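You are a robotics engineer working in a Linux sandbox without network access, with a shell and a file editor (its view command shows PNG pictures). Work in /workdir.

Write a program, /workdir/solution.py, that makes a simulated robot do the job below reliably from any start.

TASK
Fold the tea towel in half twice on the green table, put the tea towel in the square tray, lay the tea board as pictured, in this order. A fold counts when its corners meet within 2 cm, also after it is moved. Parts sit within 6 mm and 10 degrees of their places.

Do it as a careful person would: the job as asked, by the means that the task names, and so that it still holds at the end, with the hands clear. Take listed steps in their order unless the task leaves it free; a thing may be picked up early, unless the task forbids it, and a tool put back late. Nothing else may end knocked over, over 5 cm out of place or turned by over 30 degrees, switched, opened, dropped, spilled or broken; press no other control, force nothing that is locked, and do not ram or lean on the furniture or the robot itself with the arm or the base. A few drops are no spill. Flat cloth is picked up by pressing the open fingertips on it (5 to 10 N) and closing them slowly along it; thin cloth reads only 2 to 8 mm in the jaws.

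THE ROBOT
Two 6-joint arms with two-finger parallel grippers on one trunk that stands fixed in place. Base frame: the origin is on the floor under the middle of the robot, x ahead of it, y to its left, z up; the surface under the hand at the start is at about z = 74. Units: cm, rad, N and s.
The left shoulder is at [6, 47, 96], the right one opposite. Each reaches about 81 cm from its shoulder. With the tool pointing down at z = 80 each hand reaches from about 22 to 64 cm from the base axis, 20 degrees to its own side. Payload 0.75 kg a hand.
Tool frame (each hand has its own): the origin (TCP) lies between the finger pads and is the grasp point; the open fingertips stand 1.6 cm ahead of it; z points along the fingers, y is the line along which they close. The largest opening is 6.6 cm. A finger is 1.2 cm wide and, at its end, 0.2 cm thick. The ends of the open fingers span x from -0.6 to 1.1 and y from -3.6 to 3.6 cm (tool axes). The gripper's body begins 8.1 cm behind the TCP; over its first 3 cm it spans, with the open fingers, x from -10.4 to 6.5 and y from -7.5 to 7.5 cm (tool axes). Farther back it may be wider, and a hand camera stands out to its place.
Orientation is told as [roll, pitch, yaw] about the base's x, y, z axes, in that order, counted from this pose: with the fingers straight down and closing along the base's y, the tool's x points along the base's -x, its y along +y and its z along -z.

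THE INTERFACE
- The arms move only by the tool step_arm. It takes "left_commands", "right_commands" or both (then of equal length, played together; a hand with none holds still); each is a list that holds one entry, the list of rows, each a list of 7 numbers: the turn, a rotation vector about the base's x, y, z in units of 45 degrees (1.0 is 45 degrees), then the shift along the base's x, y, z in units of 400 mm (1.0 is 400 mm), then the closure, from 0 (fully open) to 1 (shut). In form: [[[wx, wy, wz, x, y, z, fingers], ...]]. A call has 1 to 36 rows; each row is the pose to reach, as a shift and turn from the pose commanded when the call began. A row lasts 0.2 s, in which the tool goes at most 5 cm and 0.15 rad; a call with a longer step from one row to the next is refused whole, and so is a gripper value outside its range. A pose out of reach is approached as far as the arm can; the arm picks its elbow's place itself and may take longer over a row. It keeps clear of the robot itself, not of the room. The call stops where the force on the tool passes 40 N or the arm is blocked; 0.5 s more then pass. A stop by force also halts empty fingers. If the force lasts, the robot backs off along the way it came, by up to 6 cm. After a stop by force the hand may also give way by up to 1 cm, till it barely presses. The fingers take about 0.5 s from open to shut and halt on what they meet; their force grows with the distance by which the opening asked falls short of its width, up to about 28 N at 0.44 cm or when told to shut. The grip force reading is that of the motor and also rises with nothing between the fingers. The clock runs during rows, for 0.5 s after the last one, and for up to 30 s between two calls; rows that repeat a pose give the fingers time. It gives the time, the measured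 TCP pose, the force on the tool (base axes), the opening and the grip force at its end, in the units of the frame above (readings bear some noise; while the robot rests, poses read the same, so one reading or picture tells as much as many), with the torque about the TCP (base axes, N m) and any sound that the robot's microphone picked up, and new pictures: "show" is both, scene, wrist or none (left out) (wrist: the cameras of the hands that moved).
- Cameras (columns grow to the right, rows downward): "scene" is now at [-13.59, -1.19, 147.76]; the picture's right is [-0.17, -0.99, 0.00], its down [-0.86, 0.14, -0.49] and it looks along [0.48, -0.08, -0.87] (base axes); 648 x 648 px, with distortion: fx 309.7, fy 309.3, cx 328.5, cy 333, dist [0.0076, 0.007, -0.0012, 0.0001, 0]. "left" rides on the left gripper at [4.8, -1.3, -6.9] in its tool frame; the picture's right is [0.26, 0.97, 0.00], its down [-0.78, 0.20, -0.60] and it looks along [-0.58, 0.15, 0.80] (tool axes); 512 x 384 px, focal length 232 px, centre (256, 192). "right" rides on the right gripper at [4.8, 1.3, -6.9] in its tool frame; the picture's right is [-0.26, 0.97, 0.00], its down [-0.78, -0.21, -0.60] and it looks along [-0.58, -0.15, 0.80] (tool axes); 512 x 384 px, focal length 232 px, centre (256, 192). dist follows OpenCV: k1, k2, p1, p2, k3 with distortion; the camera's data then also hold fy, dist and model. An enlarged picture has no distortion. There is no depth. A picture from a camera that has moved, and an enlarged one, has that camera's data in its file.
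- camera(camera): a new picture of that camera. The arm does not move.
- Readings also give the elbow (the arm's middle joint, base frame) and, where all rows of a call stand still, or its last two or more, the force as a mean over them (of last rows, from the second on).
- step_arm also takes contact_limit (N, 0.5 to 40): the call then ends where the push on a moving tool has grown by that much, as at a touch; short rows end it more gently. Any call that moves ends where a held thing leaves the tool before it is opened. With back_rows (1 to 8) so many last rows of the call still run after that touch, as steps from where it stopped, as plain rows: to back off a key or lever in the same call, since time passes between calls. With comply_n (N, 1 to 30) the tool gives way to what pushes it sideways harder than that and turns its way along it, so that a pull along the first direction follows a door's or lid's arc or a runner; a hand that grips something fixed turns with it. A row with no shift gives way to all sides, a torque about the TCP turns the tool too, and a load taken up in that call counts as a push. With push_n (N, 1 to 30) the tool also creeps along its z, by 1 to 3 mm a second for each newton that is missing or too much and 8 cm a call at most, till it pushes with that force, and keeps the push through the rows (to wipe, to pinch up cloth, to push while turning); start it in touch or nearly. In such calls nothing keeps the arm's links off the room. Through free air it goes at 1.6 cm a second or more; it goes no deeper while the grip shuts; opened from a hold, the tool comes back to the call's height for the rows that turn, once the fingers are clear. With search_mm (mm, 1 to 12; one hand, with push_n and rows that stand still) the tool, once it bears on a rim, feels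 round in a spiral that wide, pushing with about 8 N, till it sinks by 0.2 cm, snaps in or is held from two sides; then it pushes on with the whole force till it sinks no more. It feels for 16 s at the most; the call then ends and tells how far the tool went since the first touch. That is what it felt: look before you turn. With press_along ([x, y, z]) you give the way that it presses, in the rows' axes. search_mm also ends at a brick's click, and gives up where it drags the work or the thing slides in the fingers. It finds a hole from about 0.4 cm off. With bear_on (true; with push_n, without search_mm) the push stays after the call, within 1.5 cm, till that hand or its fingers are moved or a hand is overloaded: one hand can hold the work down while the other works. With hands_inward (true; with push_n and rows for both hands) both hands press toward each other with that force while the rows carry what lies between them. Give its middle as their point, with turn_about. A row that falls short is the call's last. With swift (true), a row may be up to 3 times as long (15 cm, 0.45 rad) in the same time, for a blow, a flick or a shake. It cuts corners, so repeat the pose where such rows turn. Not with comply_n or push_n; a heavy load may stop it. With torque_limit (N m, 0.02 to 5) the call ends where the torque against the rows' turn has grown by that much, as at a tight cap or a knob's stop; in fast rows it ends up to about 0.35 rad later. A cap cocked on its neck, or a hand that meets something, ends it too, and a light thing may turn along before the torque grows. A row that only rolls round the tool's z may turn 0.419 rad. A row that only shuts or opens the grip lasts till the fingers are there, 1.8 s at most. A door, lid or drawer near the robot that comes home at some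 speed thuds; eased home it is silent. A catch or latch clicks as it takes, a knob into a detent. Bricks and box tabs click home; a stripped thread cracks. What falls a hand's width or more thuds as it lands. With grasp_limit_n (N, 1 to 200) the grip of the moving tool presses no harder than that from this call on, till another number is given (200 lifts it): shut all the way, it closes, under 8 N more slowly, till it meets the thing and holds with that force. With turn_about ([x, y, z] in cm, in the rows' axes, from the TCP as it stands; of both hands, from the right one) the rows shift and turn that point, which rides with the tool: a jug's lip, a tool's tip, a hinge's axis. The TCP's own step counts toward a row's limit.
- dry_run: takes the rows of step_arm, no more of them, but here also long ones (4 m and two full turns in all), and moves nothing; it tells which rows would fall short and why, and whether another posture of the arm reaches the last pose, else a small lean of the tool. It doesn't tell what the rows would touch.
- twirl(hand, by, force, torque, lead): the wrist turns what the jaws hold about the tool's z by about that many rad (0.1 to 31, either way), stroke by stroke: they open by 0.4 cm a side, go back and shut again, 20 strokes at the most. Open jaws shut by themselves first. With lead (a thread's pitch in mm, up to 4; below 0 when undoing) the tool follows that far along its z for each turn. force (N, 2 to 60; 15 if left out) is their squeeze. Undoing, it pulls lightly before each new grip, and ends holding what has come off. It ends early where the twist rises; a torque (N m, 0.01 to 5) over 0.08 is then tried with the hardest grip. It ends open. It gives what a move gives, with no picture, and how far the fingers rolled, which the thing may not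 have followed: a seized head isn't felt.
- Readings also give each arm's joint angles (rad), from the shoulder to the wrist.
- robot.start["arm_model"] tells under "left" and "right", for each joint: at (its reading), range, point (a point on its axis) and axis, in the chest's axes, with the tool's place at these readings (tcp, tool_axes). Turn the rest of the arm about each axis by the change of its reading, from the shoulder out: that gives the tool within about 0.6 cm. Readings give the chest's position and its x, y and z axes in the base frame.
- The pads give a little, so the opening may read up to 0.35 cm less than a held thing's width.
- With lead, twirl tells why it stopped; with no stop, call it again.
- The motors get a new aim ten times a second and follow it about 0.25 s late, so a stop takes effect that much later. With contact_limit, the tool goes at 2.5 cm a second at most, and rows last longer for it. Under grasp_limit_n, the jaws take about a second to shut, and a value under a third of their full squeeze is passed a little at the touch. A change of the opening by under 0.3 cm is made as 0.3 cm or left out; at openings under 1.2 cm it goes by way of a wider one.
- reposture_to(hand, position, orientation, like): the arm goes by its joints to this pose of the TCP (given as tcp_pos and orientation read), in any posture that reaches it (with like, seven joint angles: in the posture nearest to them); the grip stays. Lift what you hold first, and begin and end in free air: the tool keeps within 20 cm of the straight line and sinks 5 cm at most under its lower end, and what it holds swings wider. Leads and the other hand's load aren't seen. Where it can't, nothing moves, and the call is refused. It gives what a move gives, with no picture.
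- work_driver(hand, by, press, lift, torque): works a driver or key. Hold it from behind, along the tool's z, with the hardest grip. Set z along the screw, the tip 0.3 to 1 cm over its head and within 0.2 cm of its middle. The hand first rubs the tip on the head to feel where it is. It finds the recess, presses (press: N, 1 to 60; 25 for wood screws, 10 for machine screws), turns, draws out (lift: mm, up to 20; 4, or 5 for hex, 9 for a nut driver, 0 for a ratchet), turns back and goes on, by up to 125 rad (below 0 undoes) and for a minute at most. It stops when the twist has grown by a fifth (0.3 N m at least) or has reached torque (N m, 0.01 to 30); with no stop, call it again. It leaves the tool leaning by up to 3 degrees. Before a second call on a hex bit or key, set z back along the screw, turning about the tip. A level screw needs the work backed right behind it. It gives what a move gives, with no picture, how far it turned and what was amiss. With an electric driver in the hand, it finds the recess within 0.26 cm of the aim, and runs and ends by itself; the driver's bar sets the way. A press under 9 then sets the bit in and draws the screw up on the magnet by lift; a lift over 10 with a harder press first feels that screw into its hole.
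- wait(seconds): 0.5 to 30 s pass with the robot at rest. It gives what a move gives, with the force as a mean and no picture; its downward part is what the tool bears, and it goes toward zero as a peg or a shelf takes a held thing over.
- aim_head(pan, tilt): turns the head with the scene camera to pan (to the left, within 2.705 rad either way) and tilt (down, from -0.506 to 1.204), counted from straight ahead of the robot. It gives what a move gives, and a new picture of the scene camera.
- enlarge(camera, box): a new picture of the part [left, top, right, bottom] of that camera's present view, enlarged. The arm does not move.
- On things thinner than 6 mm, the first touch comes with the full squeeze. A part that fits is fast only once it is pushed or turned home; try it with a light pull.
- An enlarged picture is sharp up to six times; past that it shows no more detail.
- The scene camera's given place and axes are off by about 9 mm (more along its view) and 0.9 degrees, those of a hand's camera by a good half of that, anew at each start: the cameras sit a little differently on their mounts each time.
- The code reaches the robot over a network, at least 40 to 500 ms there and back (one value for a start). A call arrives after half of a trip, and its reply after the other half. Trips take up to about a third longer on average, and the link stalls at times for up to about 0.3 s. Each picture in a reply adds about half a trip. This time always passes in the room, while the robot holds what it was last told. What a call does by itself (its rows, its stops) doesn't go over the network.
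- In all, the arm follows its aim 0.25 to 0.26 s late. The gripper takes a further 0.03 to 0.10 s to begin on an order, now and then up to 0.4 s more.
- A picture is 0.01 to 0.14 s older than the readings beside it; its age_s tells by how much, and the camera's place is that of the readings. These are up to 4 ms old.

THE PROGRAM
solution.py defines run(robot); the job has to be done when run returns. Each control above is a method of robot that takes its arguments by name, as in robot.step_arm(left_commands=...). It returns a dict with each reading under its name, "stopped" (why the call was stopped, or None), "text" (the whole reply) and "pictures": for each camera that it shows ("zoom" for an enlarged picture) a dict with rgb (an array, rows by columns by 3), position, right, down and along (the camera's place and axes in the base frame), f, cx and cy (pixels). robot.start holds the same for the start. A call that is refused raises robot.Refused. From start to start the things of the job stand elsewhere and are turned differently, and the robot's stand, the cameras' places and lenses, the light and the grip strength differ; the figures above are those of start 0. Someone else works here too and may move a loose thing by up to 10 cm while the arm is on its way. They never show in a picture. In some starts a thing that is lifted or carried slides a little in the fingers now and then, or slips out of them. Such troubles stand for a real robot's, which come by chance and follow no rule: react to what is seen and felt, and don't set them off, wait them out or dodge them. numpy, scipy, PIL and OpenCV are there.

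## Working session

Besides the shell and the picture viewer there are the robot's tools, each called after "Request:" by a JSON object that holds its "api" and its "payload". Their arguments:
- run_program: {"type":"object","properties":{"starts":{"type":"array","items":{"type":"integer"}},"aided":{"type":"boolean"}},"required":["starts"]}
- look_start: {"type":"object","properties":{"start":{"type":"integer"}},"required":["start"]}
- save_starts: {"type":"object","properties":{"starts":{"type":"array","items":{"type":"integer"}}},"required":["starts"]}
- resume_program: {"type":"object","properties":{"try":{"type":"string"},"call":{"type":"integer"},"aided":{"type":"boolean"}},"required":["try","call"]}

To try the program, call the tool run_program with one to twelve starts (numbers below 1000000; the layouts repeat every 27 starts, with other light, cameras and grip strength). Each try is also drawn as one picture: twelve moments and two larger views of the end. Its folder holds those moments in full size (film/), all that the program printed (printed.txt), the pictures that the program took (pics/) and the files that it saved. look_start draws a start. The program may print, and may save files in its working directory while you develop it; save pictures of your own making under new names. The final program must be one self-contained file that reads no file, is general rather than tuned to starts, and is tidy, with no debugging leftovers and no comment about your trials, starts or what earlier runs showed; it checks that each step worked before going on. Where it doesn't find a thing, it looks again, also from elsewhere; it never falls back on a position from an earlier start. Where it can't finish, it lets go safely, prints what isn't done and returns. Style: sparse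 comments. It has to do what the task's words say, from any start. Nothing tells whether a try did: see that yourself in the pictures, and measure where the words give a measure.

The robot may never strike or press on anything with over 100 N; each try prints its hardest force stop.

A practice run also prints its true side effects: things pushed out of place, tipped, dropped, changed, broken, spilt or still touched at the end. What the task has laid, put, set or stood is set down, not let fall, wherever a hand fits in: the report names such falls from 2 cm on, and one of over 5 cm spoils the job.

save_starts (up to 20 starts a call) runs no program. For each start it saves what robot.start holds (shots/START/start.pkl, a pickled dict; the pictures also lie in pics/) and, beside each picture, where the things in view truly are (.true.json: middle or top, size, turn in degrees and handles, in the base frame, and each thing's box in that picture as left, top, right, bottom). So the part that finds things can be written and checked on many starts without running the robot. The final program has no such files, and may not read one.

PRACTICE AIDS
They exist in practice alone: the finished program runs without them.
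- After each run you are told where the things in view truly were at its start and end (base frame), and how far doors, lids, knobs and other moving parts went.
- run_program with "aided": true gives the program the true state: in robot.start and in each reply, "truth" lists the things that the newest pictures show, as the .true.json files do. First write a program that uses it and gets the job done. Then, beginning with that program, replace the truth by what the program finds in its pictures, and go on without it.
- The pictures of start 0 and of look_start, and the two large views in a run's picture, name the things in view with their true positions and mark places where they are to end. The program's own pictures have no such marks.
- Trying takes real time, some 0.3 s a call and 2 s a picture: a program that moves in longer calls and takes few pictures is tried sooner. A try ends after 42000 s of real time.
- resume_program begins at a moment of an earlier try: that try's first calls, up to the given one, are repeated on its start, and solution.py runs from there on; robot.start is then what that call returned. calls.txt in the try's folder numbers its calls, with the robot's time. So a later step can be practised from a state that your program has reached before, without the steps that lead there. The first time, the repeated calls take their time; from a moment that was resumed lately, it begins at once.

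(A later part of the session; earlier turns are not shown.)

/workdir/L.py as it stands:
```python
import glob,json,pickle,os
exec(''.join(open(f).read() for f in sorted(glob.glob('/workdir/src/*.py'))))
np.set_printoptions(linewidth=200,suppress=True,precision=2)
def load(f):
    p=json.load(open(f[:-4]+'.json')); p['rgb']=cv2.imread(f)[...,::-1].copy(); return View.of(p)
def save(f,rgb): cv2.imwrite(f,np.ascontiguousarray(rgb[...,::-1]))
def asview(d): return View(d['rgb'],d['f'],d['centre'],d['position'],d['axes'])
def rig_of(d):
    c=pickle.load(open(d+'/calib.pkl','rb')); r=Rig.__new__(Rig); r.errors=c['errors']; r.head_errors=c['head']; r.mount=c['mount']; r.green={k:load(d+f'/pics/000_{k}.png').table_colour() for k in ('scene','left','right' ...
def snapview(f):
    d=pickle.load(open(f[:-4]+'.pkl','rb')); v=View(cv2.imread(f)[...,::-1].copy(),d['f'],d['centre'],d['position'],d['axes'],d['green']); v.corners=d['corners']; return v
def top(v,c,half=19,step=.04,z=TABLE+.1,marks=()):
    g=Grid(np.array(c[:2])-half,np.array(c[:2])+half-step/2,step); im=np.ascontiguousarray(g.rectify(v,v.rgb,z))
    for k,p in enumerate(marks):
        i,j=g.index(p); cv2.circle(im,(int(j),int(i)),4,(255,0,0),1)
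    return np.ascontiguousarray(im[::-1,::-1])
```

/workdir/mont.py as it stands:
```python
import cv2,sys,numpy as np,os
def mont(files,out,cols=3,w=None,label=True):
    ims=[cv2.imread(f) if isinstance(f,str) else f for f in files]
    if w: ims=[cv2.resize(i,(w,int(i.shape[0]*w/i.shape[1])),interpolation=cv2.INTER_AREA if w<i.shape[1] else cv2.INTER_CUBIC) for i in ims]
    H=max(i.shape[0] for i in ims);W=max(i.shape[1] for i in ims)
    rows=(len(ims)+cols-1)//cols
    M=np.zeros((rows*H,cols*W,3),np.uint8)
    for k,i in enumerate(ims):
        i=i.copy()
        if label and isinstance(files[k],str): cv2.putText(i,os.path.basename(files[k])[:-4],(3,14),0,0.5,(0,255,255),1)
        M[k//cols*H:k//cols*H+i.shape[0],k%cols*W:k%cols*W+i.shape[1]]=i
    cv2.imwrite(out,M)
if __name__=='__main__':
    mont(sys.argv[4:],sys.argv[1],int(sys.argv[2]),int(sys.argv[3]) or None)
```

```bash
cd /workdir; cat exp/e14.py exp/r14.py
```

```text
import os
def rel(rig,out=-AHEAD,order=None):
    c=towel_truth(rig); d=c[:,:2]-c[:,:2].mean(0)
    return ' '.join(f'{n}({d[k]@out:.1f},{d[k]@left_of(out):.1f},z{c[k,2]-TABLE:.1f})' for n,k in zip('TABU',order))+' top %.1f'%(rig.robot.truth['tea towel']['top_z']-TABLE)
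def layers(c0,far):
    d=c0[:,:2]-c0[:,:2].mean(0); s=1 if far=='right' else -1
    return [int(np.argmax(d@(s*np.array(w)))) for w in ([1,1],[-1,1],[-1,-1],[1,-1])]
def strip_rel(rig,o):
    c=towel_truth(rig); return f'near T-A {np.round(c[o[0]]-c[o[1]],1)} far U-B {np.round(c[o[3]]-c[o[2]],1)} top %.1f'%(rig.robot.truth['tea towel']['top_z']-TABLE)
def wrist_snap(F,xy,floor,tag):
    rig=F.rig; p=holding('left',xy,floor-TABLE+10,bearing('left',xy))
    rig.move({'left':[(p[0]+5*UP,p[1],JAW),(*p,None)]}); snap(rig,xy,tag,7,floor,'left'); rig.park()
def say2(*a): print(*a); log('>>>',*a)
class Enough(Exception): pass
def instrument(robot,rig,scene,F,limit):
    prep=F.prepare; S=dict(k=0)
    def prepare(area=False):
        cl=prep(area); S['k']+=1; save_state(rig,scene,f"st{robot.n+1:03d}",place=F.place,fin=F.fin)
        try: log('   area %.2f'%(cl.area/TOWEL**2),'ears',cl.ears)
        except Exception as e: log('   ',e)
        return cl
    F.prepare=prepare
    def hook(name,f):
        g=getattr(F,name); setattr(F,name,lambda *a,**k:f(g,*a,**k))
    def drawing(g,m,o,hasty=False):
        r=g(m,o,hasty)
        if not hasty: S['on']=r[4]; log('   drawing',r[0],r[1],r[4])
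        return r
    hook('plan_drawing',drawing)
    def halving(g,c,far): r=g(c,far); S['far']=far; log('   halving',far,r[0],r[3] and [(h,p+a@PAD,a[:,2]) for h,(p,a) in r[3][-1].items()]); return r
    hook('plan_halving',halving)
    def slide(g,gr,s): log('   slide',[(h,x.xy,round(x.pitch,2),np.atleast_2d(s[h])[-1]) for h,x in gr.items()]); return g(gr,s)
    hook('slide',slide)
    def passes(g,*a):
        if robot.t>limit: raise Enough()
        return g(*a)
    hook('plan_spreading',passes)
    return S
def cycle(robot,rig,scene,F,S,cl=None):
    if cl is None: k=S['k']; cl=F.spread(); say2('flat after',S['k']-k-1,'t',robot.t,mism(rig))
    c0=towel_truth(rig)
    if not F.fold_once(cl): return say2('fold1 failed')
    o=S['o']=layers(c0,S['far']); log('LAYERS',o); cl=F.prepare(); say2('fold1',S['far'],strip_rel(rig,o))
    if mism(rig)[1]>2.1: return
    second(robot,rig,scene,F,S,cl)
def second(robot,rig,scene,F,S,cl):
    o=S['o']
    if not F.fold_again(cl): return say2('fold2 failed')
    cl=F.prepare(); say2('fold2',list(V.values()),mism(rig)[-1],rel(rig,-AHEAD,o))
    if mism(rig)[-1]>3.6: return
    if not F.to_tray(cl): return say2('tray failed')
    out=-S['on']; F.prepare(); say2('tray',mism(rig)[-1],rel(rig,out,o))
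    c=towel_truth(rig); wrist_snap(F,(c[:,:2].mean(0)+scene.tray[:2])/2,TRAY_FLOOR,'w')
def start_number(): return int(os.getcwd().split('start')[-1].split('/')[0].split('_')[0]) if 'start' in os.getcwd() else 0
def run(robot):
    robot,rig,scene=begin(robot); watch_folder(); trace(Porter,'set_aside'); trace(Folder,'smooth','comb','swivel','retrieve')
    F=Folder(rig,scene,Porter(rig,scene)); log('zone',F.place); S=instrument(robot,rig,scene,F,620)
    try:
        for n in range(4):
            if robot.t>560: break
            V['pull']=(0.4,-0.4)[(start_number()+n)%2]
            cycle(robot,rig,scene,F,S)
    except Enough: say2('enough')
    except Trouble as e: say2('trouble',e)
    except Exception: log(traceback.format_exc()); print('crash')
```

```bash
cd /workdir; for s in 1 2 3 5 6 7 8 10 11 14 17 21; do echo "== $s"; grep -h '>>>' runs/069_start$s/log.txt | cut -c1-170; done; cat lg.sh; cat exp/t3.py | head -80
```

```text
== 1
>>> flat after 4 t 246.5 [27.9, 28.1, 28.3, 28.4, 39.0, 40.6]
>>> fold1 right near T-A [0.7 3.2 0. ] far U-B [0.8 0.1 0. ] top 1.6
>>> flat after 9 t 575.7 [27.8, 28.1, 28.2, 28.5, 39.5, 40.0]
>>> fold1 right near T-A [-1.4 -0.5  0. ] far U-B [-1.4  0.9  0. ] top 1.8
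>>> fold2 [2.2, 0.4] 2.2 T(1.1,-0.4,z0.1) A(-0.2,-0.4,z0.2) B(-0.4,1.2,z0.4) U(-0.4,-0.5,z0.1) top 3.6
>>> tray 1.3 T(0.3,-0.0,z1.1) A(-0.1,-0.3,z0.9) B(-0.3,0.7,z1.3) U(0.2,-0.3,z0.7) top 4.2
== 2
>>> trouble the towel could not be spread
== 3
>>> flat after 6 t 272.1 [27.5, 27.6, 28.0, 28.6, 39.0, 40.0]
>>> fold1 right near T-A [0.7 0.9 0.3] far U-B [0.8 0.3 0. ] top 1.4
>>> fold2 [2.2, -0.4] 2.4 T(0.6,-0.4,z0.7) A(1.1,0.2,z0.5) B(-1.1,1.1,z0.1) U(-0.7,-0.9,z0.3) top 3.7
>>> tray 2.3 T(-0.4,-0.3,z1.6) A(0.9,0.6,z1.6) B(0.3,0.4,z0.6) U(-0.8,-0.7,z0.8) top 3.5
>>> enough
== 5
>>> flat after 5 t 274.9 [27.6, 28.4, 28.5, 28.8, 39.6, 40.5]
>>> fold1 right near T-A [0.1 0.  0.2] far U-B [-0.1  1.4  0. ] top 2.4
>>> fold2 [2.2, -0.4] 12.6 T(0.7,-5.1,z0.2) A(4.2,3.4,z0.1) B(-5.3,6.0,z0.4) U(0.3,-4.5,z0.1) top 4.1
>>> enough
== 6
>>> flat after 4 t 248.7 [27.9, 28.1, 28.3, 28.6, 39.9, 40.0]
>>> fold1 right near T-A [0.6 3.5 0. ] far U-B [0.8 2.  0. ] top 1.4
>>> flat after 8 t 636.8 [27.3, 27.5, 27.7, 27.8, 38.0, 40.0]
>>> fold1 right near T-A [-3.8  1.8  0.7] far U-B [-2.1  1.3 -0.3] top 2.2
== 7
>>> flat after 6 t 276.0 [27.6, 28.0, 28.0, 28.3, 38.6, 40.5]
>>> fold1 right near T-A [1.1 1.  0.1] far U-B [0.8 0.5 0. ] top 1.6
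>>> fold2 [2.2, -0.4] 5.5 T(-1.0,-2.5,z0.1) A(1.3,-1.4,z0.1) B(0.3,2.8,z0.1) U(-0.6,1.2,z0.1) top 3.6
>>> enough
== 8
>>> flat after 5 t 290.2 [27.9, 28.1, 28.1, 28.3, 39.3, 40.2]
>>> fold1 right near T-A [1.  1.2 0.1] far U-B [1.  0.2 0. ] top 1.7
>>> fold2 [2.2, 0.4] 6.2 T(0.7,-1.0,z0.6) A(2.7,-0.2,z0.1) B(-0.2,0.1,z0.1) U(-3.3,1.3,z0.1) top 3.0
>>> flat after 7 t 601.8 [27.9, 27.9, 27.9, 27.9, 39.4, 39.5]
>>> fold1 right near T-A [-1.3  4.5 -0.2] far U-B [0.  0.5 0.1] top 2.4
== 10
>>> flat after 12 t 539.2 [27.9, 27.9, 28.0, 28.6, 39.7, 39.8]
>>> fold1 right near T-A [-0.1  1.6 -0.2] far U-B [-0.7  0.6  0.7] top 2.4
>>> fold2 [2.2, 0.4] 5.0 T(1.2,-0.7,z0.1) A(1.4,0.5,z0.3) B(1.1,0.5,z0.1) U(-3.5,-0.3,z0.1) top 2.9
== 11
>>> enough
== 14
>>> flat after 7 t 286.8 [27.8, 28.0, 28.3, 28.4, 39.3, 40.3]
>>> fold1 right near T-A [0.8 1.8 0. ] far U-B [1.  1.1 0. ] top 1.7
>>> fold2 failed
>>> flat after 12 t 683.4 [26.6, 26.9, 28.2, 28.6, 38.2, 39.7]
>>> fold1 right near T-A [ 2.5 -0.6  1.2] far U-B [ 0.6 -0.2  0.1] top 2.2
== 17
>>> flat after 23 t 637.2 [26.6, 26.7, 27.1, 28.6, 36.3, 40.5]
>>> fold1 right near T-A [ 2.4 -1.3  2.7] far U-B [0.8 0.2 0.1] top 2.8
== 21
>>> flat after 5 t 231.1 [27.8, 28.0, 28.1, 28.2, 39.3, 40.0]
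>>> fold1 right near T-A [1.1 2.8 0. ] far U-B [1.6 2.2 0. ] top 3.2
>>> flat after 6 t 471.2 [27.9, 27.9, 27.9, 28.2, 39.4, 39.6]
>>> fold1 right near T-A [0.4 0.9 0.2] far U-B [0.  0.4 0.3] top 1.6
>>> fold2 [2.2, 0.4] 3.6 T(-0.9,-1.3,z0.2) A(2.4,-0.5,z0.1) B(-0.6,0.8,z0.1) U(-0.8,1.1,z0.1) top 3.7
>>> tray 4.5 T(-1.0,-1.5,z0.6) A(1.7,-0.5,z0.6) B(1.7,0.8,z0.6) U(-2.4,1.3,z0.6) top 4.5
#!/bin/bash
# lg.sh RUN start...
r=$1; shift
for s in "$@"; do echo == $s; grep -v -e adjust -e '^scene' -e gauge -e STATE -e set_aside -e lies_flat ${X:+-e "$X"} runs/${r}_start$s/log.txt | sed 's/array//g; s/np.float64//g; s/np.True_/T/; s/np.False_/F/; s/ rt=[0-9]*//; s/  */ /g' | cut -c1-${W:-200}; done
def fingers(rig,h):
    p,a=rig.pose(h); o=rig.opening(h)/2
    return np.round([p+a@(PAD+[0,s*o,0])-[0,0,TABLE] for s in (1,-1)],2).tolist()
def watch_folder(detail=False):
    trace(Folder,'fetch','unpinch','spread_by_one','stretch','trail','put_down','fold_once','fold_again','to_tray','lies_flat')
    def wrapm(name,after,before=None):
        f=getattr(Folder,name)
        def g(self,*a,**k):
            if before: before(self,*a)
            r=f(self,*a,**k); after(self,r,*a); return r
        setattr(Folder,name,g)
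    def after_pinch(self,r,grips,*a):
        log(f'#{self.rig.robot.n} t={self.rig.robot.t} pinch',r,[(h,g.xy,round(np.degrees(g.yaw)),round(np.degrees(g.pitch)),'tip-aim',self.tips(h)-at(g.xy,TABLE),self.rig.opening(h)) for h,g in grips.items()])
    wrapm('pinch',after_pinch)
    def after_plan(self,r,cloth,*a): log('   plan',round(float(next(cloth.pairs())[0]),1),r and r[1:])
    wrapm('plan_spreading',after_plan)
    if detail:
        def mid(self): 
            hs=[h for h in HANDS if self.tips(h)[2]<TABLE+25] or HANDS; return np.mean([self.tips(h) for h in hs],0)
        def sn(self,tag): m=mid(self); snap(self.rig,m[:2],tag,13,max(TABLE,m[2]-6))
        def after_follow(self,r,steps):
            log('      follow',r,[(h,self.tips(h)-[0,0,TABLE],'err',self.rig.position(h)-p[0]) for h,p in steps[-1].items()])
            if len(steps)>1: sn(self,'f')
        wrapm('follow',after_follow)
        wrapm('press',lambda self,r,grips,*a:log('      pressed',[(h,self.tips(h)-at(g.xy,TABLE)) for h,g in grips.items()]))
    def look(self,points,margin=3.0,floor=TABLE):
        rig=self.rig; view=rig.look("scene",at(points,floor),margin); t=rig.robot.truth.get('tea towel',{})
        n=f's{rig.robot.n:03d}'; cv2.imwrite(n+'.png',view.rgb[...,::-1]); tr=towel_truth(rig) if t else None
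        pickle.dump(dict(f=view.f,centre=view.centre,position=view.position,axes=view.axes,green=view.green,corners=tr,floor=floor,ground=np.packbits(self.scene.ground),middle=(np.min(points,0)+np.max(points,0))/2,others=np.packbits(grown(self.scene.pixels_of_things(view),3))),open(n+'.pkl','wb'))
        log(f'#{rig.robot.n} t={rig.robot.t} rt={time.time()-_t0:.0f} SNAP',None if tr is None else np.round(tr-[0,0,TABLE],1).tolist(),'top',t.get('top_z'))
        return Cloth(view,(np.min(points,0)+np.max(points,0))/2,floor,grown(self.scene.pixels_of_things(view),3),self.scene.ground)
    Folder.look=look
def flaws(cl,w,l):
    try: log('   flaws',cl.flaws(w,l),'corners',cl.corners.tolist() and np.round(cl.corners,1).tolist())
    except Trouble as e: log('   flaws',e)
def mism(rig):
    c=towel_truth(rig); return np.round(np.sort(cdist(c,c)[np.triu_indices(4,1)]),1).tolist()
def resume(robot,path,detail=True):
    d=pickle.load(open(path,'rb')); robot,rig,scene=load_state(robot,path); watch_folder(detail)
    F=Folder.__new__(Folder); F.rig,F.scene,F.porter=rig,scene,Porter(rig,scene); F.place=d['place']; F.home=F.place-2.3*AHEAD; F.zone=within(at(F.place,0.),FOLDING_SIZE,MAP.xy); F.map_room()
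    return robot,rig,scene,F
```

```bash
cd /workdir; cat exp/dev.py; cat seq.py pick.py; sed -n 1,40p dry.py
```

```text
import pickle, time, sys
np.set_printoptions(linewidth=200,suppress=True,precision=2)
_log=open('log.txt','w'); _t0=time.time()
def log(*a): print(*a,file=_log,flush=True)
class Spy:
    def __init__(s,robot): s._r=robot; s.start=robot.start; s.Refused=robot.Refused; s.n=0; s.truth={}; s.t=0; s._note(robot.start)
    def _note(s,r):
        s.t=r.get('time_s',s.t)
        if r.get('truth'):
            s.things=r['truth']; s.truth.update({t['name']:t for t in r['truth']})
    def __getattr__(s,k):
        f=getattr(s._r,k)
        def g(**kw):
            r=f(**kw); s.n+=1; s._note(r)
            if r.get('stopped'): log('   [call',s.n,'stopped]',r['stopped'][:90])
            return r
        return g
def say(rig,h,tag=''):
    l=rig.reading; p,R=rig.pose(h)
    log(f'#{rig.robot.n} t={rig.robot.t} rt={time.time()-_t0:.0f}',tag,h,p,lean_and_yaw(h,p,R),'F',l[h+'_ft_force'],'open',l[h+'_opening'],l[h+'_grip_force'])
_adj=adjust
def adjust(rig,s,b):
    b,m=_adj(rig,s,b); log('adjust',b,[c[0][0] for c in s],m); return b,m
def dump_cal(rig,board,**kw):
    pickle.dump(dict(errors=rig.errors,head=rig.head_errors,board=board,mount=rig.mount,lens=rig.lens['scene'].__dict__,**kw),open('calib.pkl','wb'))
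import functools, traceback
def trace(cls,*names):
    for name in names:
        def wrapit(f,name=name):
            @functools.wraps(f)
            def g(self,*a,**k):
                def sh(x):
                    if isinstance(x,Thing): return f'{x.kind.name}{x.foot}y{x.yaw:.2f}p{x.proof:.2f}'
                    if isinstance(x,Kind): return x.name
                    if isinstance(x,Cloth): return ''
                    if isinstance(x,Plan): return f'<{x.hand} c{x.cost:.1f} l{np.degrees(x.lean):.0f} {np.degrees(x.taking):.0f}>{np.degrees(x.setting):.0f}>'
                    if isinstance(x,np.ndarray): return str(x) if x.size<9 else '.'
                    if isinstance(x,(tuple,list)): return '('+','.join(map(sh,x))+')'
                    if callable(x): return 'f'
                    if isinstance(x,float): return f'{x:.2f}'
                    return str(x)[:60]
                rb=self.rig.robot; pre=' '.join(map(sh,a)); n0=rb.n
                r=f(self,*a,**k)
                log(f'#{n0}-{rb.n} t={rb.t} rt={time.time()-_t0:.0f} {name} {pre} -> {sh(r)}')
                return r
            return g
        setattr(cls,name,wrapit(getattr(cls,name)))
def begin(robot):
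    robot=Spy(robot); rig=Rig(robot); rig.park(); rig.aim_head(-0.08,0.87); pano=rig.raw_panorama(); board=calibrate(rig,pano)
    scene=Scene(rig,board,rig.calibrated('scene',pano)); dump_cal(rig,board,pano=pano.__dict__)
    log('scene',board,scene.tray,[(t.kind.name,t.foot[:2],round(t.proof,2)) for t in scene.loose])
    b=robot.truth.get('bamboo tea board'); robot.gauge=np.array(b['centre'][:2])-board[:2] if b else np.zeros(2); log('gauge',robot.gauge)
    return robot,rig,scene
KN={'cup stand':'cup stand','cup':'celadon cup','pot':'small clay pot','infuser':'steel infuser','lid':'clay lid'}
def true_of(rig,scene,kind,foot):
    T=[t for t in getattr(rig.robot,'things',[]) if t['name']==KN[kind.name]]
    if not T: return None
    t=min(T,key=lambda t:norm(np.array(t['centre'][:2])-foot[:2]))
    return np.r_[np.array(t['centre'][:2])-rig.robot.gauge,t['foot_top_z'][0]],t.get('tilt')
def watch_porter():
    trace(Porter,'approach','take','carry','lay','set_aside','search')
    for name in ('observe','in_hand'):
        def w(f,name=name):
            def g(self,hand,a,*b):
                r=f(self,hand,a,*b); kind=a if b else a.kind; exp=b[0] if b else a.foot; got=r if b else (r.foot if r else None)
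                t=true_of(self.rig,self.scene,kind,exp)
                log(f'   #{self.rig.robot.n} {name} {kind.name} exp',exp,'seen-exp',None if got is None else got-exp,'true-exp',t and t[0]-exp,'tilt',t and t[1],'' if b or not r else f'proof {r.proof:.2f} yaw {r.yaw:.2f}','open',self.rig.opening(hand))
                return r
            return g
        setattr(Porter,name,w(getattr(Porter,name)))
    def wg(f):
        def g(self,hand,position=None,axes=None,opening=None,**k):
            r=f(self,hand,position,axes,opening,**k)
            if position is not None: log('      go',position,'err',self.position(hand)-position)
            return r
        return g
    Rig.go=wg(Rig.go)
def final_report(rig,scene):
    rig.park(); rig.look('scene',at(scene.board,TABLE),22); T=rig.robot.things
    b=[t for t in T if 'tea board' in t['name']][0]; B=np.array([*b['centre'][:2],np.radians(b['yaw'])])
    for t in T:
        if t['name'] in KN.values():
            p=(np.array(t['centre'][:2])-B[:2])@rz(B[2])[:2,:2]; R=np.vstack([POT_RING,STAND_RINGS]); d=(p-R)[np.argmin(norm(p-R))]
            log('FINAL',t['name'],d,'off %.2f'%norm(d),t['foot_top_z'],'tilt',t['tilt'],'yaw',t['yaw']-b['yaw'] if 'pot' in t['name'] else '')
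def save_state(rig,scene,name='state',**kw):
    d=dict(rig={k:v for k,v in rig.__dict__.items() if k not in('robot','reading','lens')},lens={k:dict(rgb=v.rgb,f=v.f,centre=v.centre,position=v.position,axes=v.axes) for k,v in rig.lens.items()},
      scene={k:v for k,v in scene.__dict__.items() if k not in('rig','view','loose','laid')},loose=[(KINDS.index(t.kind),t.foot,t.yaw,t.proof) for t in scene.loose],laid=[(KINDS.index(t.kind),t.foot,t.yaw,t.proof) for t in scene.laid],gauge=rig.robot.gauge,n=rig.robot.n,**kw)
    rig.reading=rig.robot.wait(seconds=0.5); d['n']=rig.robot.n
    pickle.dump(d,open(name+'.pkl','wb')); log('STATE',name,'call',rig.robot.n,'t',rig.robot.t)
def load_state(robot,path):
    d=pickle.load(open(path,'rb')); robot=Spy(robot); robot.n=d['n']; robot.gauge=d['gauge']
    rig=Rig.__new__(Rig); rig.__dict__.update(d['rig']); rig.robot=robot; rig.reading=robot.start; rig.lens={k:View(**v) for k,v in d['lens'].items()}
    scene=Scene.__new__(Scene); scene.__dict__.update(d['scene']); scene.rig=rig
    scene.loose,scene.laid=[[Thing(KINDS[k],f,y,p) for k,f,y,p in d[n]] for n in('loose','laid')]
    return robot,rig,scene
def towel_truth(rig):
    t=rig.robot.truth['tea towel']; return np.array(t['own_corners'])-at(rig.robot.gauge,0.)
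def snap(rig,c,tag='',margin=21,z=TABLE,cam='scene'):
    v=rig.look(cam,at(c,z),margin); t=rig.robot.truth.get('tea towel',{})
    cv2.imwrite(f's{rig.robot.n:03d}_{tag}.png',v.rgb[...,::-1]); pickle.dump(dict(f=v.f,centre=v.centre,position=v.position,axes=v.axes,green=v.green,corners=towel_truth(rig)),open(f's{rig.robot.n:03d}_{tag}.pkl','wb'))
    log(f'#{rig.robot.n} t={rig.robot.t} rt={time.time()-_t0:.0f} SNAP {tag}',np.round(towel_truth(rig),1).tolist(),'open',t.get('lies_open'),'top',t.get('top_z'),'jaws',[rig.opening(h) for h in HANDS]); return v
# seq.py RUN starts... : rows of top views of the snaps
from L import *
import sys
def snapcloth(f):
    d=pickle.load(open(f[:-4]+'.pkl','rb')); v=snapview(f); o=np.unpackbits(d['others'])[:v.rgb.shape[0]*v.rgb.shape[1]].reshape(v.rgb.shape[:2])>0
    g=np.unpackbits(d['ground'])[:MAP.xy[...,0].size].reshape(MAP.shape)>0 if 'ground' in d else np.ones(MAP.shape,bool)
    return v,Cloth(v,d['middle'],d['floor'],o,g)
def row(d,n,size=260,half=21,skip=0):
    ims=[]
    for f in sorted(glob.glob(d+'/s[0-9]*.png'))[skip:][:n]:
        v=snapview(f); c=v.corners.mean(0) if v.corners is not None else [44,0]
        im=top(v,c,half,2*half/size); im=cv2.resize(im,(size,size)); cv2.putText(im,d.split('start')[1]+':'+os.path.basename(f)[1:-4]+' (%.0f,%.0f)'%tuple(c[:2]),(3,14),0,.45,(255,255,0),1); ims.append(im)
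    return np.hstack(ims+[np.zeros((size,size,3),np.uint8)]*(n-len(ims)))
if __name__=='__main__':
    n=int(os.environ.get('N',6)); save('pics/a.png',np.vstack([row(f'runs/{sys.argv[1]}_start{s}',n,int(os.environ.get('S',260)),int(os.environ.get('H',21)),int(os.environ.get('K',0))) for s in sys.argv[2:]]))
# pick.py RUN TAG half size cols [starts]: top views of the snap before each '>>> TAG' line
from L import *
import sys,re
def picks(run,tag,starts=None):
    for d in sorted(glob.glob(f'runs/{run}_start*'),key=lambda d:int(d.split('start')[1])):
        if starts and d.split('start')[1] not in starts: continue
        last=None
        for l in open(d+'/log.txt'):
            m=re.match(r'#(\d+) .* SNAP (\[|None)',l)
            if m: last=f'{d}/s{int(m.group(1)):03d}.png'
            if l.startswith('>>> '+tag) and 'failed' not in l: yield last,l[4:].strip()
if __name__=='__main__':
    run,tag,half,size,cols=sys.argv[1],sys.argv[2],float(sys.argv[3]),int(sys.argv[4]),int(sys.argv[5]); ims=[]
    for f,l in picks(run,tag,sys.argv[6:]):
        v=snapview(f); d=pickle.load(open(f[:-4]+'.pkl','rb')); c=d['middle']
        im=cv2.resize(top(v,c,half,2*half/size,TABLE+(0.7 if tag=='tray' else .2),v.corners),(size,size))
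        if tag=='fold1': im=np.ascontiguousarray(im[:,size//5:-size//5])
        cv2.putText(im,f.split('start')[1][:-4],(3,14),0,.5,(255,255,0),1); ims.append(im)
    ims+=[ims[0]*0]*(-len(ims)%cols)
    save('pics/a.png',np.vstack([np.hstack(ims[i:i+cols]) for i in range(0,len(ims),cols)]))
# dry runs of Folder steps on saved states with a teleporting rig
from L import *
import time,sys
from seq import snapcloth
class FakeRig(Rig):
    def __init__(s):
        s.closure={h:0. for h in HANDS}; s.P={h:(PARK[h],tool(bearing(h,PARK[h]))) for h in HANDS}; s.worst=0; s.rows=0
    def pose(s,h): return s.P[h]
    def opening(s,h): return max(0.4,JAW*(1-s.closure[h]))
    def play(s,tracks,**o):
        for h,r in tracks.items():
            s.P[h]=r[-1][:2]; s.closure[h]=r[-1][2]; s.worst=max(s.worst,*(strain(h,p,a) for p,a,_ in r))
        s.rows+=len(r)
def folder(path):
    d=pickle.load(open(path,'rb')); scene=Scene.__new__(Scene); scene.__dict__.update(d['scene']); rig=scene.rig=FakeRig()
    scene.loose,scene.laid=[[Thing(KINDS[k],f,y,p) for k,f,y,p in d[n]] for n in('loose','laid')]
    F=Folder.__new__(Folder); F.rig,F.scene,F.porter=rig,scene,Porter(rig,scene); F.place=d['place']; F.home=F.place-2.3*AHEAD; F.map_room()
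    f=os.path.dirname(path)+'/s%03d.png'%(d['n']-1); v,cl=snapcloth(f); F.prepare=lambda *a:cl
    return F,cl,v
def states(run,s): return sorted(glob.glob(f'runs/{run}_start{s}/st*.pkl'),key=lambda p:int(p.split('/st')[-1][:-4]))
```

```bash
cd /workdir; ls -d runs/02[6-9]* runs/03[01]*; for d in runs/027* runs/028* runs/029* runs/030* runs/031*; do echo == $d; ls $d | tr '\n' ' ' | cut -c1-400; echo; done; cat exp/t5.py exp/e15.py | cut -c1-220
```

```text
runs/026_start1
runs/026_start11
runs/026_start12
runs/026_start13
runs/026_start14
runs/026_start15
runs/026_start17
runs/026_start19
runs/026_start20
runs/026_start22
runs/027_start14
runs/028_start14
runs/029_start14
runs/030_start14
runs/031_start14
== runs/027_start14
calls.txt film film.png log.txt pics printed.txt s161.pkl s161.png solution.py 

== runs/028_start14
calls.txt f2.pkl film film.png log.txt pics printed.txt s161.pkl s161.png s166_press.pkl s166_press.png s168_pinched.pkl s168_pinched.png s170_lifted.pkl s170_lifted.png s171_wrist.pkl s171_wrist.png s174.pkl s174.png s176.pkl s176.png s185.pkl s185.png s191_press.pkl s191_press.png s193_pinched.pkl s193_pinched.png s195_lifted.pkl s195_lifted.png s196_wrist.pkl s196_wrist.png s203_tray.pkl s203_t

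== runs/029_start14
calls.txt film film.png log.txt pics printed.txt s161.pkl s161.png s168_over.pkl s168_over.png s169_wrist.pkl s169_wrist.png s172_open.pkl s172_open.png s173_wrist.pkl s173_wrist.png s175_swept.pkl s175_swept.png s178_done.pkl s178_done.png solution.py 

== runs/030_start14
calls.txt film film.png log.txt pics printed.txt s161.pkl s161.png s168_over.pkl s168_over.png s169_wrist.pkl s169_wrist.png s172_open.pkl s172_open.png s173_wrist.pkl s173_wrist.png s175_swept.pkl s175_swept.png s178_done.pkl s178_done.png solution.py 

== runs/031_start14
calls.txt film film.png log.txt pics printed.txt s161.pkl s161.png s168_up.pkl s168_up.png s170_top.pkl s170_top.png s172_over.pkl s172_over.png s173_wrist.pkl s173_wrist.png s176_open.pkl s176_open.png s178_swept.pkl s178_swept.png s179_wrist.pkl s179_wrist.png s182_done.pkl s182_done.png solution.py 

def h1(F,cloth,bias=0.7,shift=0.,w=3.0):
    near_left, near_right, far_right, far_left = cloth.corners
    across = unit(near_right + far_right - near_left - far_left); grips = {}
    for hand, near, far in (("left", near_left, far_left), ("right", near_right, far_right)):
        inward = SIDE[hand] * across
        middle = cloth.stripe_edge((near + far) / 2, unit(far - near), inward)
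        grips[hand] = F.grips_at(hand, middle + 1.5 * inward+bias*unit(far-near), angle_of(across))[0][1]
    lift,lay=F.halving(grips,F.home+[0,shift])
    F.pinch(grips,w); F.follow(lift,speed=2.5,spin=.09); F.follow(lay,speed=1.5); F.release(HANDS)
def h2(F,cloth,edge=0.35,fold=0.5,bias=0.0,w=3.0,pitch=0.55):
    rig=F.rig; near_left, near_right, far_right, far_left = cloth.corners
    across = unit(near_right + far_right - near_left - far_left); ahead=left_of(across); grips={}
    for hand, near, far,d in (("left", near_left, far_left,edge), ("right", near_right, far_right,fold)):
        inward = SIDE[hand] * across
        middle = cloth.stripe_edge((near + far) / 2, unit(far - near), inward)
        rim=cloth.outline[np.argmin(norm(cloth.outline-middle))]; middle=middle+((rim-middle)@inward)*inward; log(hand,'middle',middle,(near+far)/2)
        grips[hand]=Grip(middle+(d+.5)*inward+bias*ahead,angle_of(inward),pitch)
    c=(grips['left'].xy+grips['right'].xy)/2
    F.hover(grips,w)
    for z in (2,1.0,0.5,0.1): F.follow([poses(grips,z)],rows=2); log(z,[F.tips(h)-at(grips[h].xy,TABLE) for h in HANDS])
    snap(rig,grips['left'].xy,'land',3.5,TABLE,'left')
    rig.move({hand: [(None, None, None)] for hand in grips}, rows=5, push_n=6, **PRESSING); log('pushed',[F.tips(h)-at(grips[h].xy,TABLE) for h in HANDS]); snap(rig,grips['left'].xy,'push',3.5,TABLE,'left')
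    rig.move({hand: [(None, None, 0.0)] for hand in grips},rows=6, push_n=6, grasp_limit_n=200, **PRESSING); log('shut',[F.tips(h)-at(grips[h].xy,TABLE) for h in HANDS]); snap(rig,grips['left'].xy,'shut',3.5,TABLE,'left'
    half=norm(grips['left'].xy-grips['right'].xy)/2-.2
    def step(a,z): return {h:holding(h,c+a*ahead-s*half*across,z,grips[h].yaw,grips[h].lean) for h,s in SIDE.items()}
    F.follow([step(0,3),step(0,6)],speed=2); snap(rig,grips['left'].xy,'up',8,TABLE+3,'left')
    F.follow([step(0,11),step(0,16),step(-8,16),step(-8,16),step(-8,16)],speed=2.5); snap(rig,c-8*ahead,'hang',12,TABLE+8)
    F.follow([step(a+1.5,z) for a,z in ((-8,13),(-2,8.5),(3,4),(6.5,1.7),(6.6,1.0))],speed=1.5); snap(rig,c,'laid',12)
    F.release(HANDS); snap(rig,c,'done',11)
RELAX=0.6
SRC='/workdir/runs/026_start14/st-9.pkl'
def arc(F,cl,inside=3.0,w=4.0,roll=0.0,iron=0.5):
    rig=F.rig; ends=cl.corners[:2]; far=cl.corners[[3,2]]; across=unit(ends[0]-ends[1]); ahead=unit(far.mean(0)-ends.mean(0)); pitch=0.61
    xy={"left":ends[0]-2.6*across,"right":ends[1]+1.4*across}
    grips={h:Grip(xy[h]+(inside-w/2)*ahead,angle_of(-s*across),pitch,s*EDGE_TILT) for h,s in SIDE.items()}
    F.pinch(grips,w,8.0,w/2*ahead)
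    off={h:(F.tips(h)[:2]-ends.mean(0))@left_of(ahead) for h in HANDS}; Lg=norm(far.mean(0)-ends.mean(0)); log('off',off,Lg)
    def pose(h,a,z,r,op=0.,out=0.):
        s=SIDE[h]; A=turn(r*at(left_of(ahead),0.))@tool(angle_of(-s*left_of(ahead)),pitch,angle_of(-s*left_of(ahead)))
        p,A=touching(at(ends.mean(0)+a*ahead+(off[h]+s*out)*left_of(ahead),TABLE+z),A); return p+s*op/2*A[:,1],A
    steps=lambda stroke:[{h:pose(h,*k) for h in HANDS} for k in stroke]
    c=ends.mean(0)+20*ahead; H=Lg/2-inside
    S=steps([(inside+1.5,3,0),(inside+4.5,6.5,0),(Lg/2-1.5,H,0),(Lg/2+1.5,H+.3,roll/3),(Lg/2+6,H-3,roll/2),(Lg-inside-1.5,4,roll),(Lg-inside,1.8,roll)]); log('strain',[[round(strain(h,*p)/RELAX,1) for h,p in st.items()] 
    F.follow(S[:2],speed=1.5); snap(rig,ends.mean(0)+8*ahead,'up',14); F.follow(S[2:4],speed=1.5); snap(rig,ends.mean(0)+14*ahead,'top',14)
    F.follow(S[4:],speed=1.5); snap(rig,c,'over',11); snap(rig,F.tips('left'),'wrist',6,F.tips('left')[2],'left')
    F.follow(steps([(Lg-inside,1.2,roll)]),rows=2)
    rig.move({h:[(*pose(h,Lg-inside-.4,1.1,roll,3.0),3.0)] for h in HANDS},rows=4); snap(rig,c,'open',11); log([fingers(rig,h) for h in HANDS])
    F.follow(steps([(Lg-1.5,iron+.4,-.2,3.0),(Lg+.2,iron+.1,-.35,3.0),(Lg+1.5,iron,-.45,3.0)]),speed=.7); log([fingers(rig,h) for h in HANDS]); snap(rig,c,'swept',11); snap(rig,F.tips('left'),'wrist',6,F.tips('left')[2],
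    rig.move({h:[(rig.position(h)+3*UP-3*rig.axes(h)[:,2],None,None)] for h in HANDS},rows=2); rig.park(); snap(rig,c,'done',11); print(mism(rig))
def run(robot):
    robot,rig,scene,F=resume(robot,SRC)
    cl=F.look(MAP.outline(scene.towel))
    try: arc(F,cl,2.5,3.6)
    except Exception: log(traceback.format_exc()); print('crash')
```

```bash
cd /workdir; for r in 029 030 031; do grep -h SNAP runs/${r}_start14/log.txt | cut -c1-220; echo; done; python3 mont.py pics/a.png 5 330 runs/031_start14/s1{68,70,72,73,76,78,79,82}*.png runs/030_start14/s1{72,73,75,78}*.png runs/029_start14/s1{72,73,78}*.png
```

```text
#161 t=296.3 rt=4 SNAP [[26.0, 4.9, 0.1], [54.6, 5.9, 0.1], [54.8, 6.3, 0.1], [26.3, 5.9, 0.1]] top 75.7
#168 t=312.1 rt=93 SNAP over [[51.6, 4.9, 74.8], [54.8, 5.4, 74.1], [55.0, 5.8, 74.1], [51.1, 5.8, 75.5]] open 0.25 top 76.5 jaws [0.63, 0.22]
#169 t=312.1 rt=95 SNAP wrist [[51.6, 4.9, 74.8], [54.8, 5.4, 74.1], [55.0, 5.8, 74.1], [51.1, 5.8, 75.4]] open 0.25 top 76.5 jaws [0.63, 0.22]
#172 t=315.0 rt=120 SNAP open [[52.9, 4.7, 76.1], [54.8, 5.5, 74.1], [55.0, 6.0, 74.2], [54.3, 5.9, 76.2]] open 0.26 top 76.3 jaws [2.75, 2.81]
#173 t=315.0 rt=122 SNAP wrist [[52.9, 4.7, 76.1], [54.8, 5.5, 74.1], [55.0, 6.0, 74.2], [54.3, 5.9, 76.2]] open 0.26 top 76.3 jaws [2.75, 2.81]
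#175 t=316.9 rt=137 SNAP swept [[54.3, 4.8, 75.9], [55.2, 5.6, 74.1], [55.4, 6.0, 74.2], [55.2, 6.0, 75.5]] open 0.27 top 75.9 jaws [2.77, 2.81]
#178 t=322.8 rt=157 SNAP done [[53.8, 5.2, 76.1], [55.1, 5.7, 74.1], [55.3, 6.2, 74.2], [54.9, 6.0, 75.9]] open 0.25 top 76.1 jaws [6.55, 6.41]

#161 t=296.3 rt=3 SNAP [[26.0, 4.9, 0.1], [54.6, 5.9, 0.1], [54.8, 6.3, 0.1], [26.3, 5.9, 0.1]] top 75.7
#168 t=312.8 rt=73 SNAP over [[52.6, 4.9, 74.8], [53.5, 6.2, 74.1], [52.5, 8.0, 74.1], [52.4, 5.6, 75.2]] open 0.24 top 77.8 jaws [0.25, 0.25]
#169 t=312.8 rt=74 SNAP wrist [[52.6, 4.9, 74.8], [53.5, 6.2, 74.1], [52.5, 8.0, 74.1], [52.4, 5.6, 75.2]] open 0.24 top 77.8 jaws [0.25, 0.25]
#172 t=315.6 rt=90 SNAP open [[52.8, 4.7, 74.8], [53.4, 6.4, 74.1], [52.5, 8.2, 74.1], [53.1, 5.1, 77.2]] open 0.24 top 77.8 jaws [2.77, 2.84]
#173 t=315.6 rt=91 SNAP wrist [[52.8, 4.7, 74.8], [53.4, 6.4, 74.1], [52.5, 8.2, 74.1], [53.0, 5.1, 77.2]] open 0.24 top 77.8 jaws [2.77, 2.84]
#175 t=317.0 rt=98 SNAP swept [[53.3, 4.8, 74.9], [53.4, 6.7, 74.1], [52.2, 8.4, 74.1], [54.3, 5.5, 77.2]] open 0.24 top 77.7 jaws [2.77, 2.84]
#178 t=322.8 rt=113 SNAP done [[54.2, 4.8, 74.9], [53.2, 6.8, 74.1], [52.1, 8.4, 74.1], [55.8, 6.3, 75.1]] open 0.27 top 77.2 jaws [6.57, 6.61]

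#161 t=296.3 rt=3 SNAP [[26.0, 4.9, 0.1], [54.6, 5.9, 0.1], [54.8, 6.3, 0.1], [26.3, 5.9, 0.1]] top 75.7
#168 t=308.7 rt=45 SNAP up [[33.3, 4.8, 79.4], [53.9, 5.7, 74.1], [54.0, 6.2, 74.1], [33.4, 5.3, 80.5]] open 0.38 top 81.1 jaws [0.23, 0.59]
#170 t=311.4 rt=61 SNAP top [[42.1, 4.4, 85.6], [53.9, 5.7, 74.1], [54.0, 6.2, 74.1], [42.2, 4.9, 86.6]] open 0.25 top 87.4 jaws [0.23, 0.43]
#172 t=314.4 rt=79 SNAP over [[52.5, 4.3, 75.7], [53.9, 5.8, 74.1], [54.0, 6.4, 74.2], [52.6, 4.8, 76.7]] open 0.24 top 77.5 jaws [0.23, 0.43]
#173 t=314.4 rt=81 SNAP wrist [[52.5, 4.3, 75.7], [53.9, 5.8, 74.1], [54.0, 6.4, 74.2], [52.6, 4.8, 76.7]] open 0.24 top 77.5 jaws [0.23, 0.43]
#176 t=317.3 rt=95 SNAP open [[52.0, 4.5, 74.9], [53.9, 6.1, 74.1], [54.0, 6.7, 74.2], [52.2, 4.1, 76.6]] open 0.24 top 76.8 jaws [2.99, 3.04]
#178 t=319.6 rt=106 SNAP swept [[56.7, 4.6, 74.5], [57.7, 6.2, 74.1], [57.8, 6.8, 74.3], [56.9, 4.4, 76.3]] open 0.25 top 76.4 jaws [2.99, 3.02]
#179 t=319.6 rt=108 SNAP wrist [[56.7, 4.6, 74.5], [57.7, 6.2, 74.1], [57.8, 6.8, 74.3], [56.9, 4.4, 76.3]] open 0.25 top 76.4 jaws [2.99, 3.02]
#182 t=325.5 rt=120 SNAP done [[58.5, 4.9, 74.9], [57.7, 6.2, 74.1], [57.8, 6.8, 74.3], [60.6, 6.2, 74.2]] open 0.27 top 76.7 jaws [6.59, 6.44]
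```

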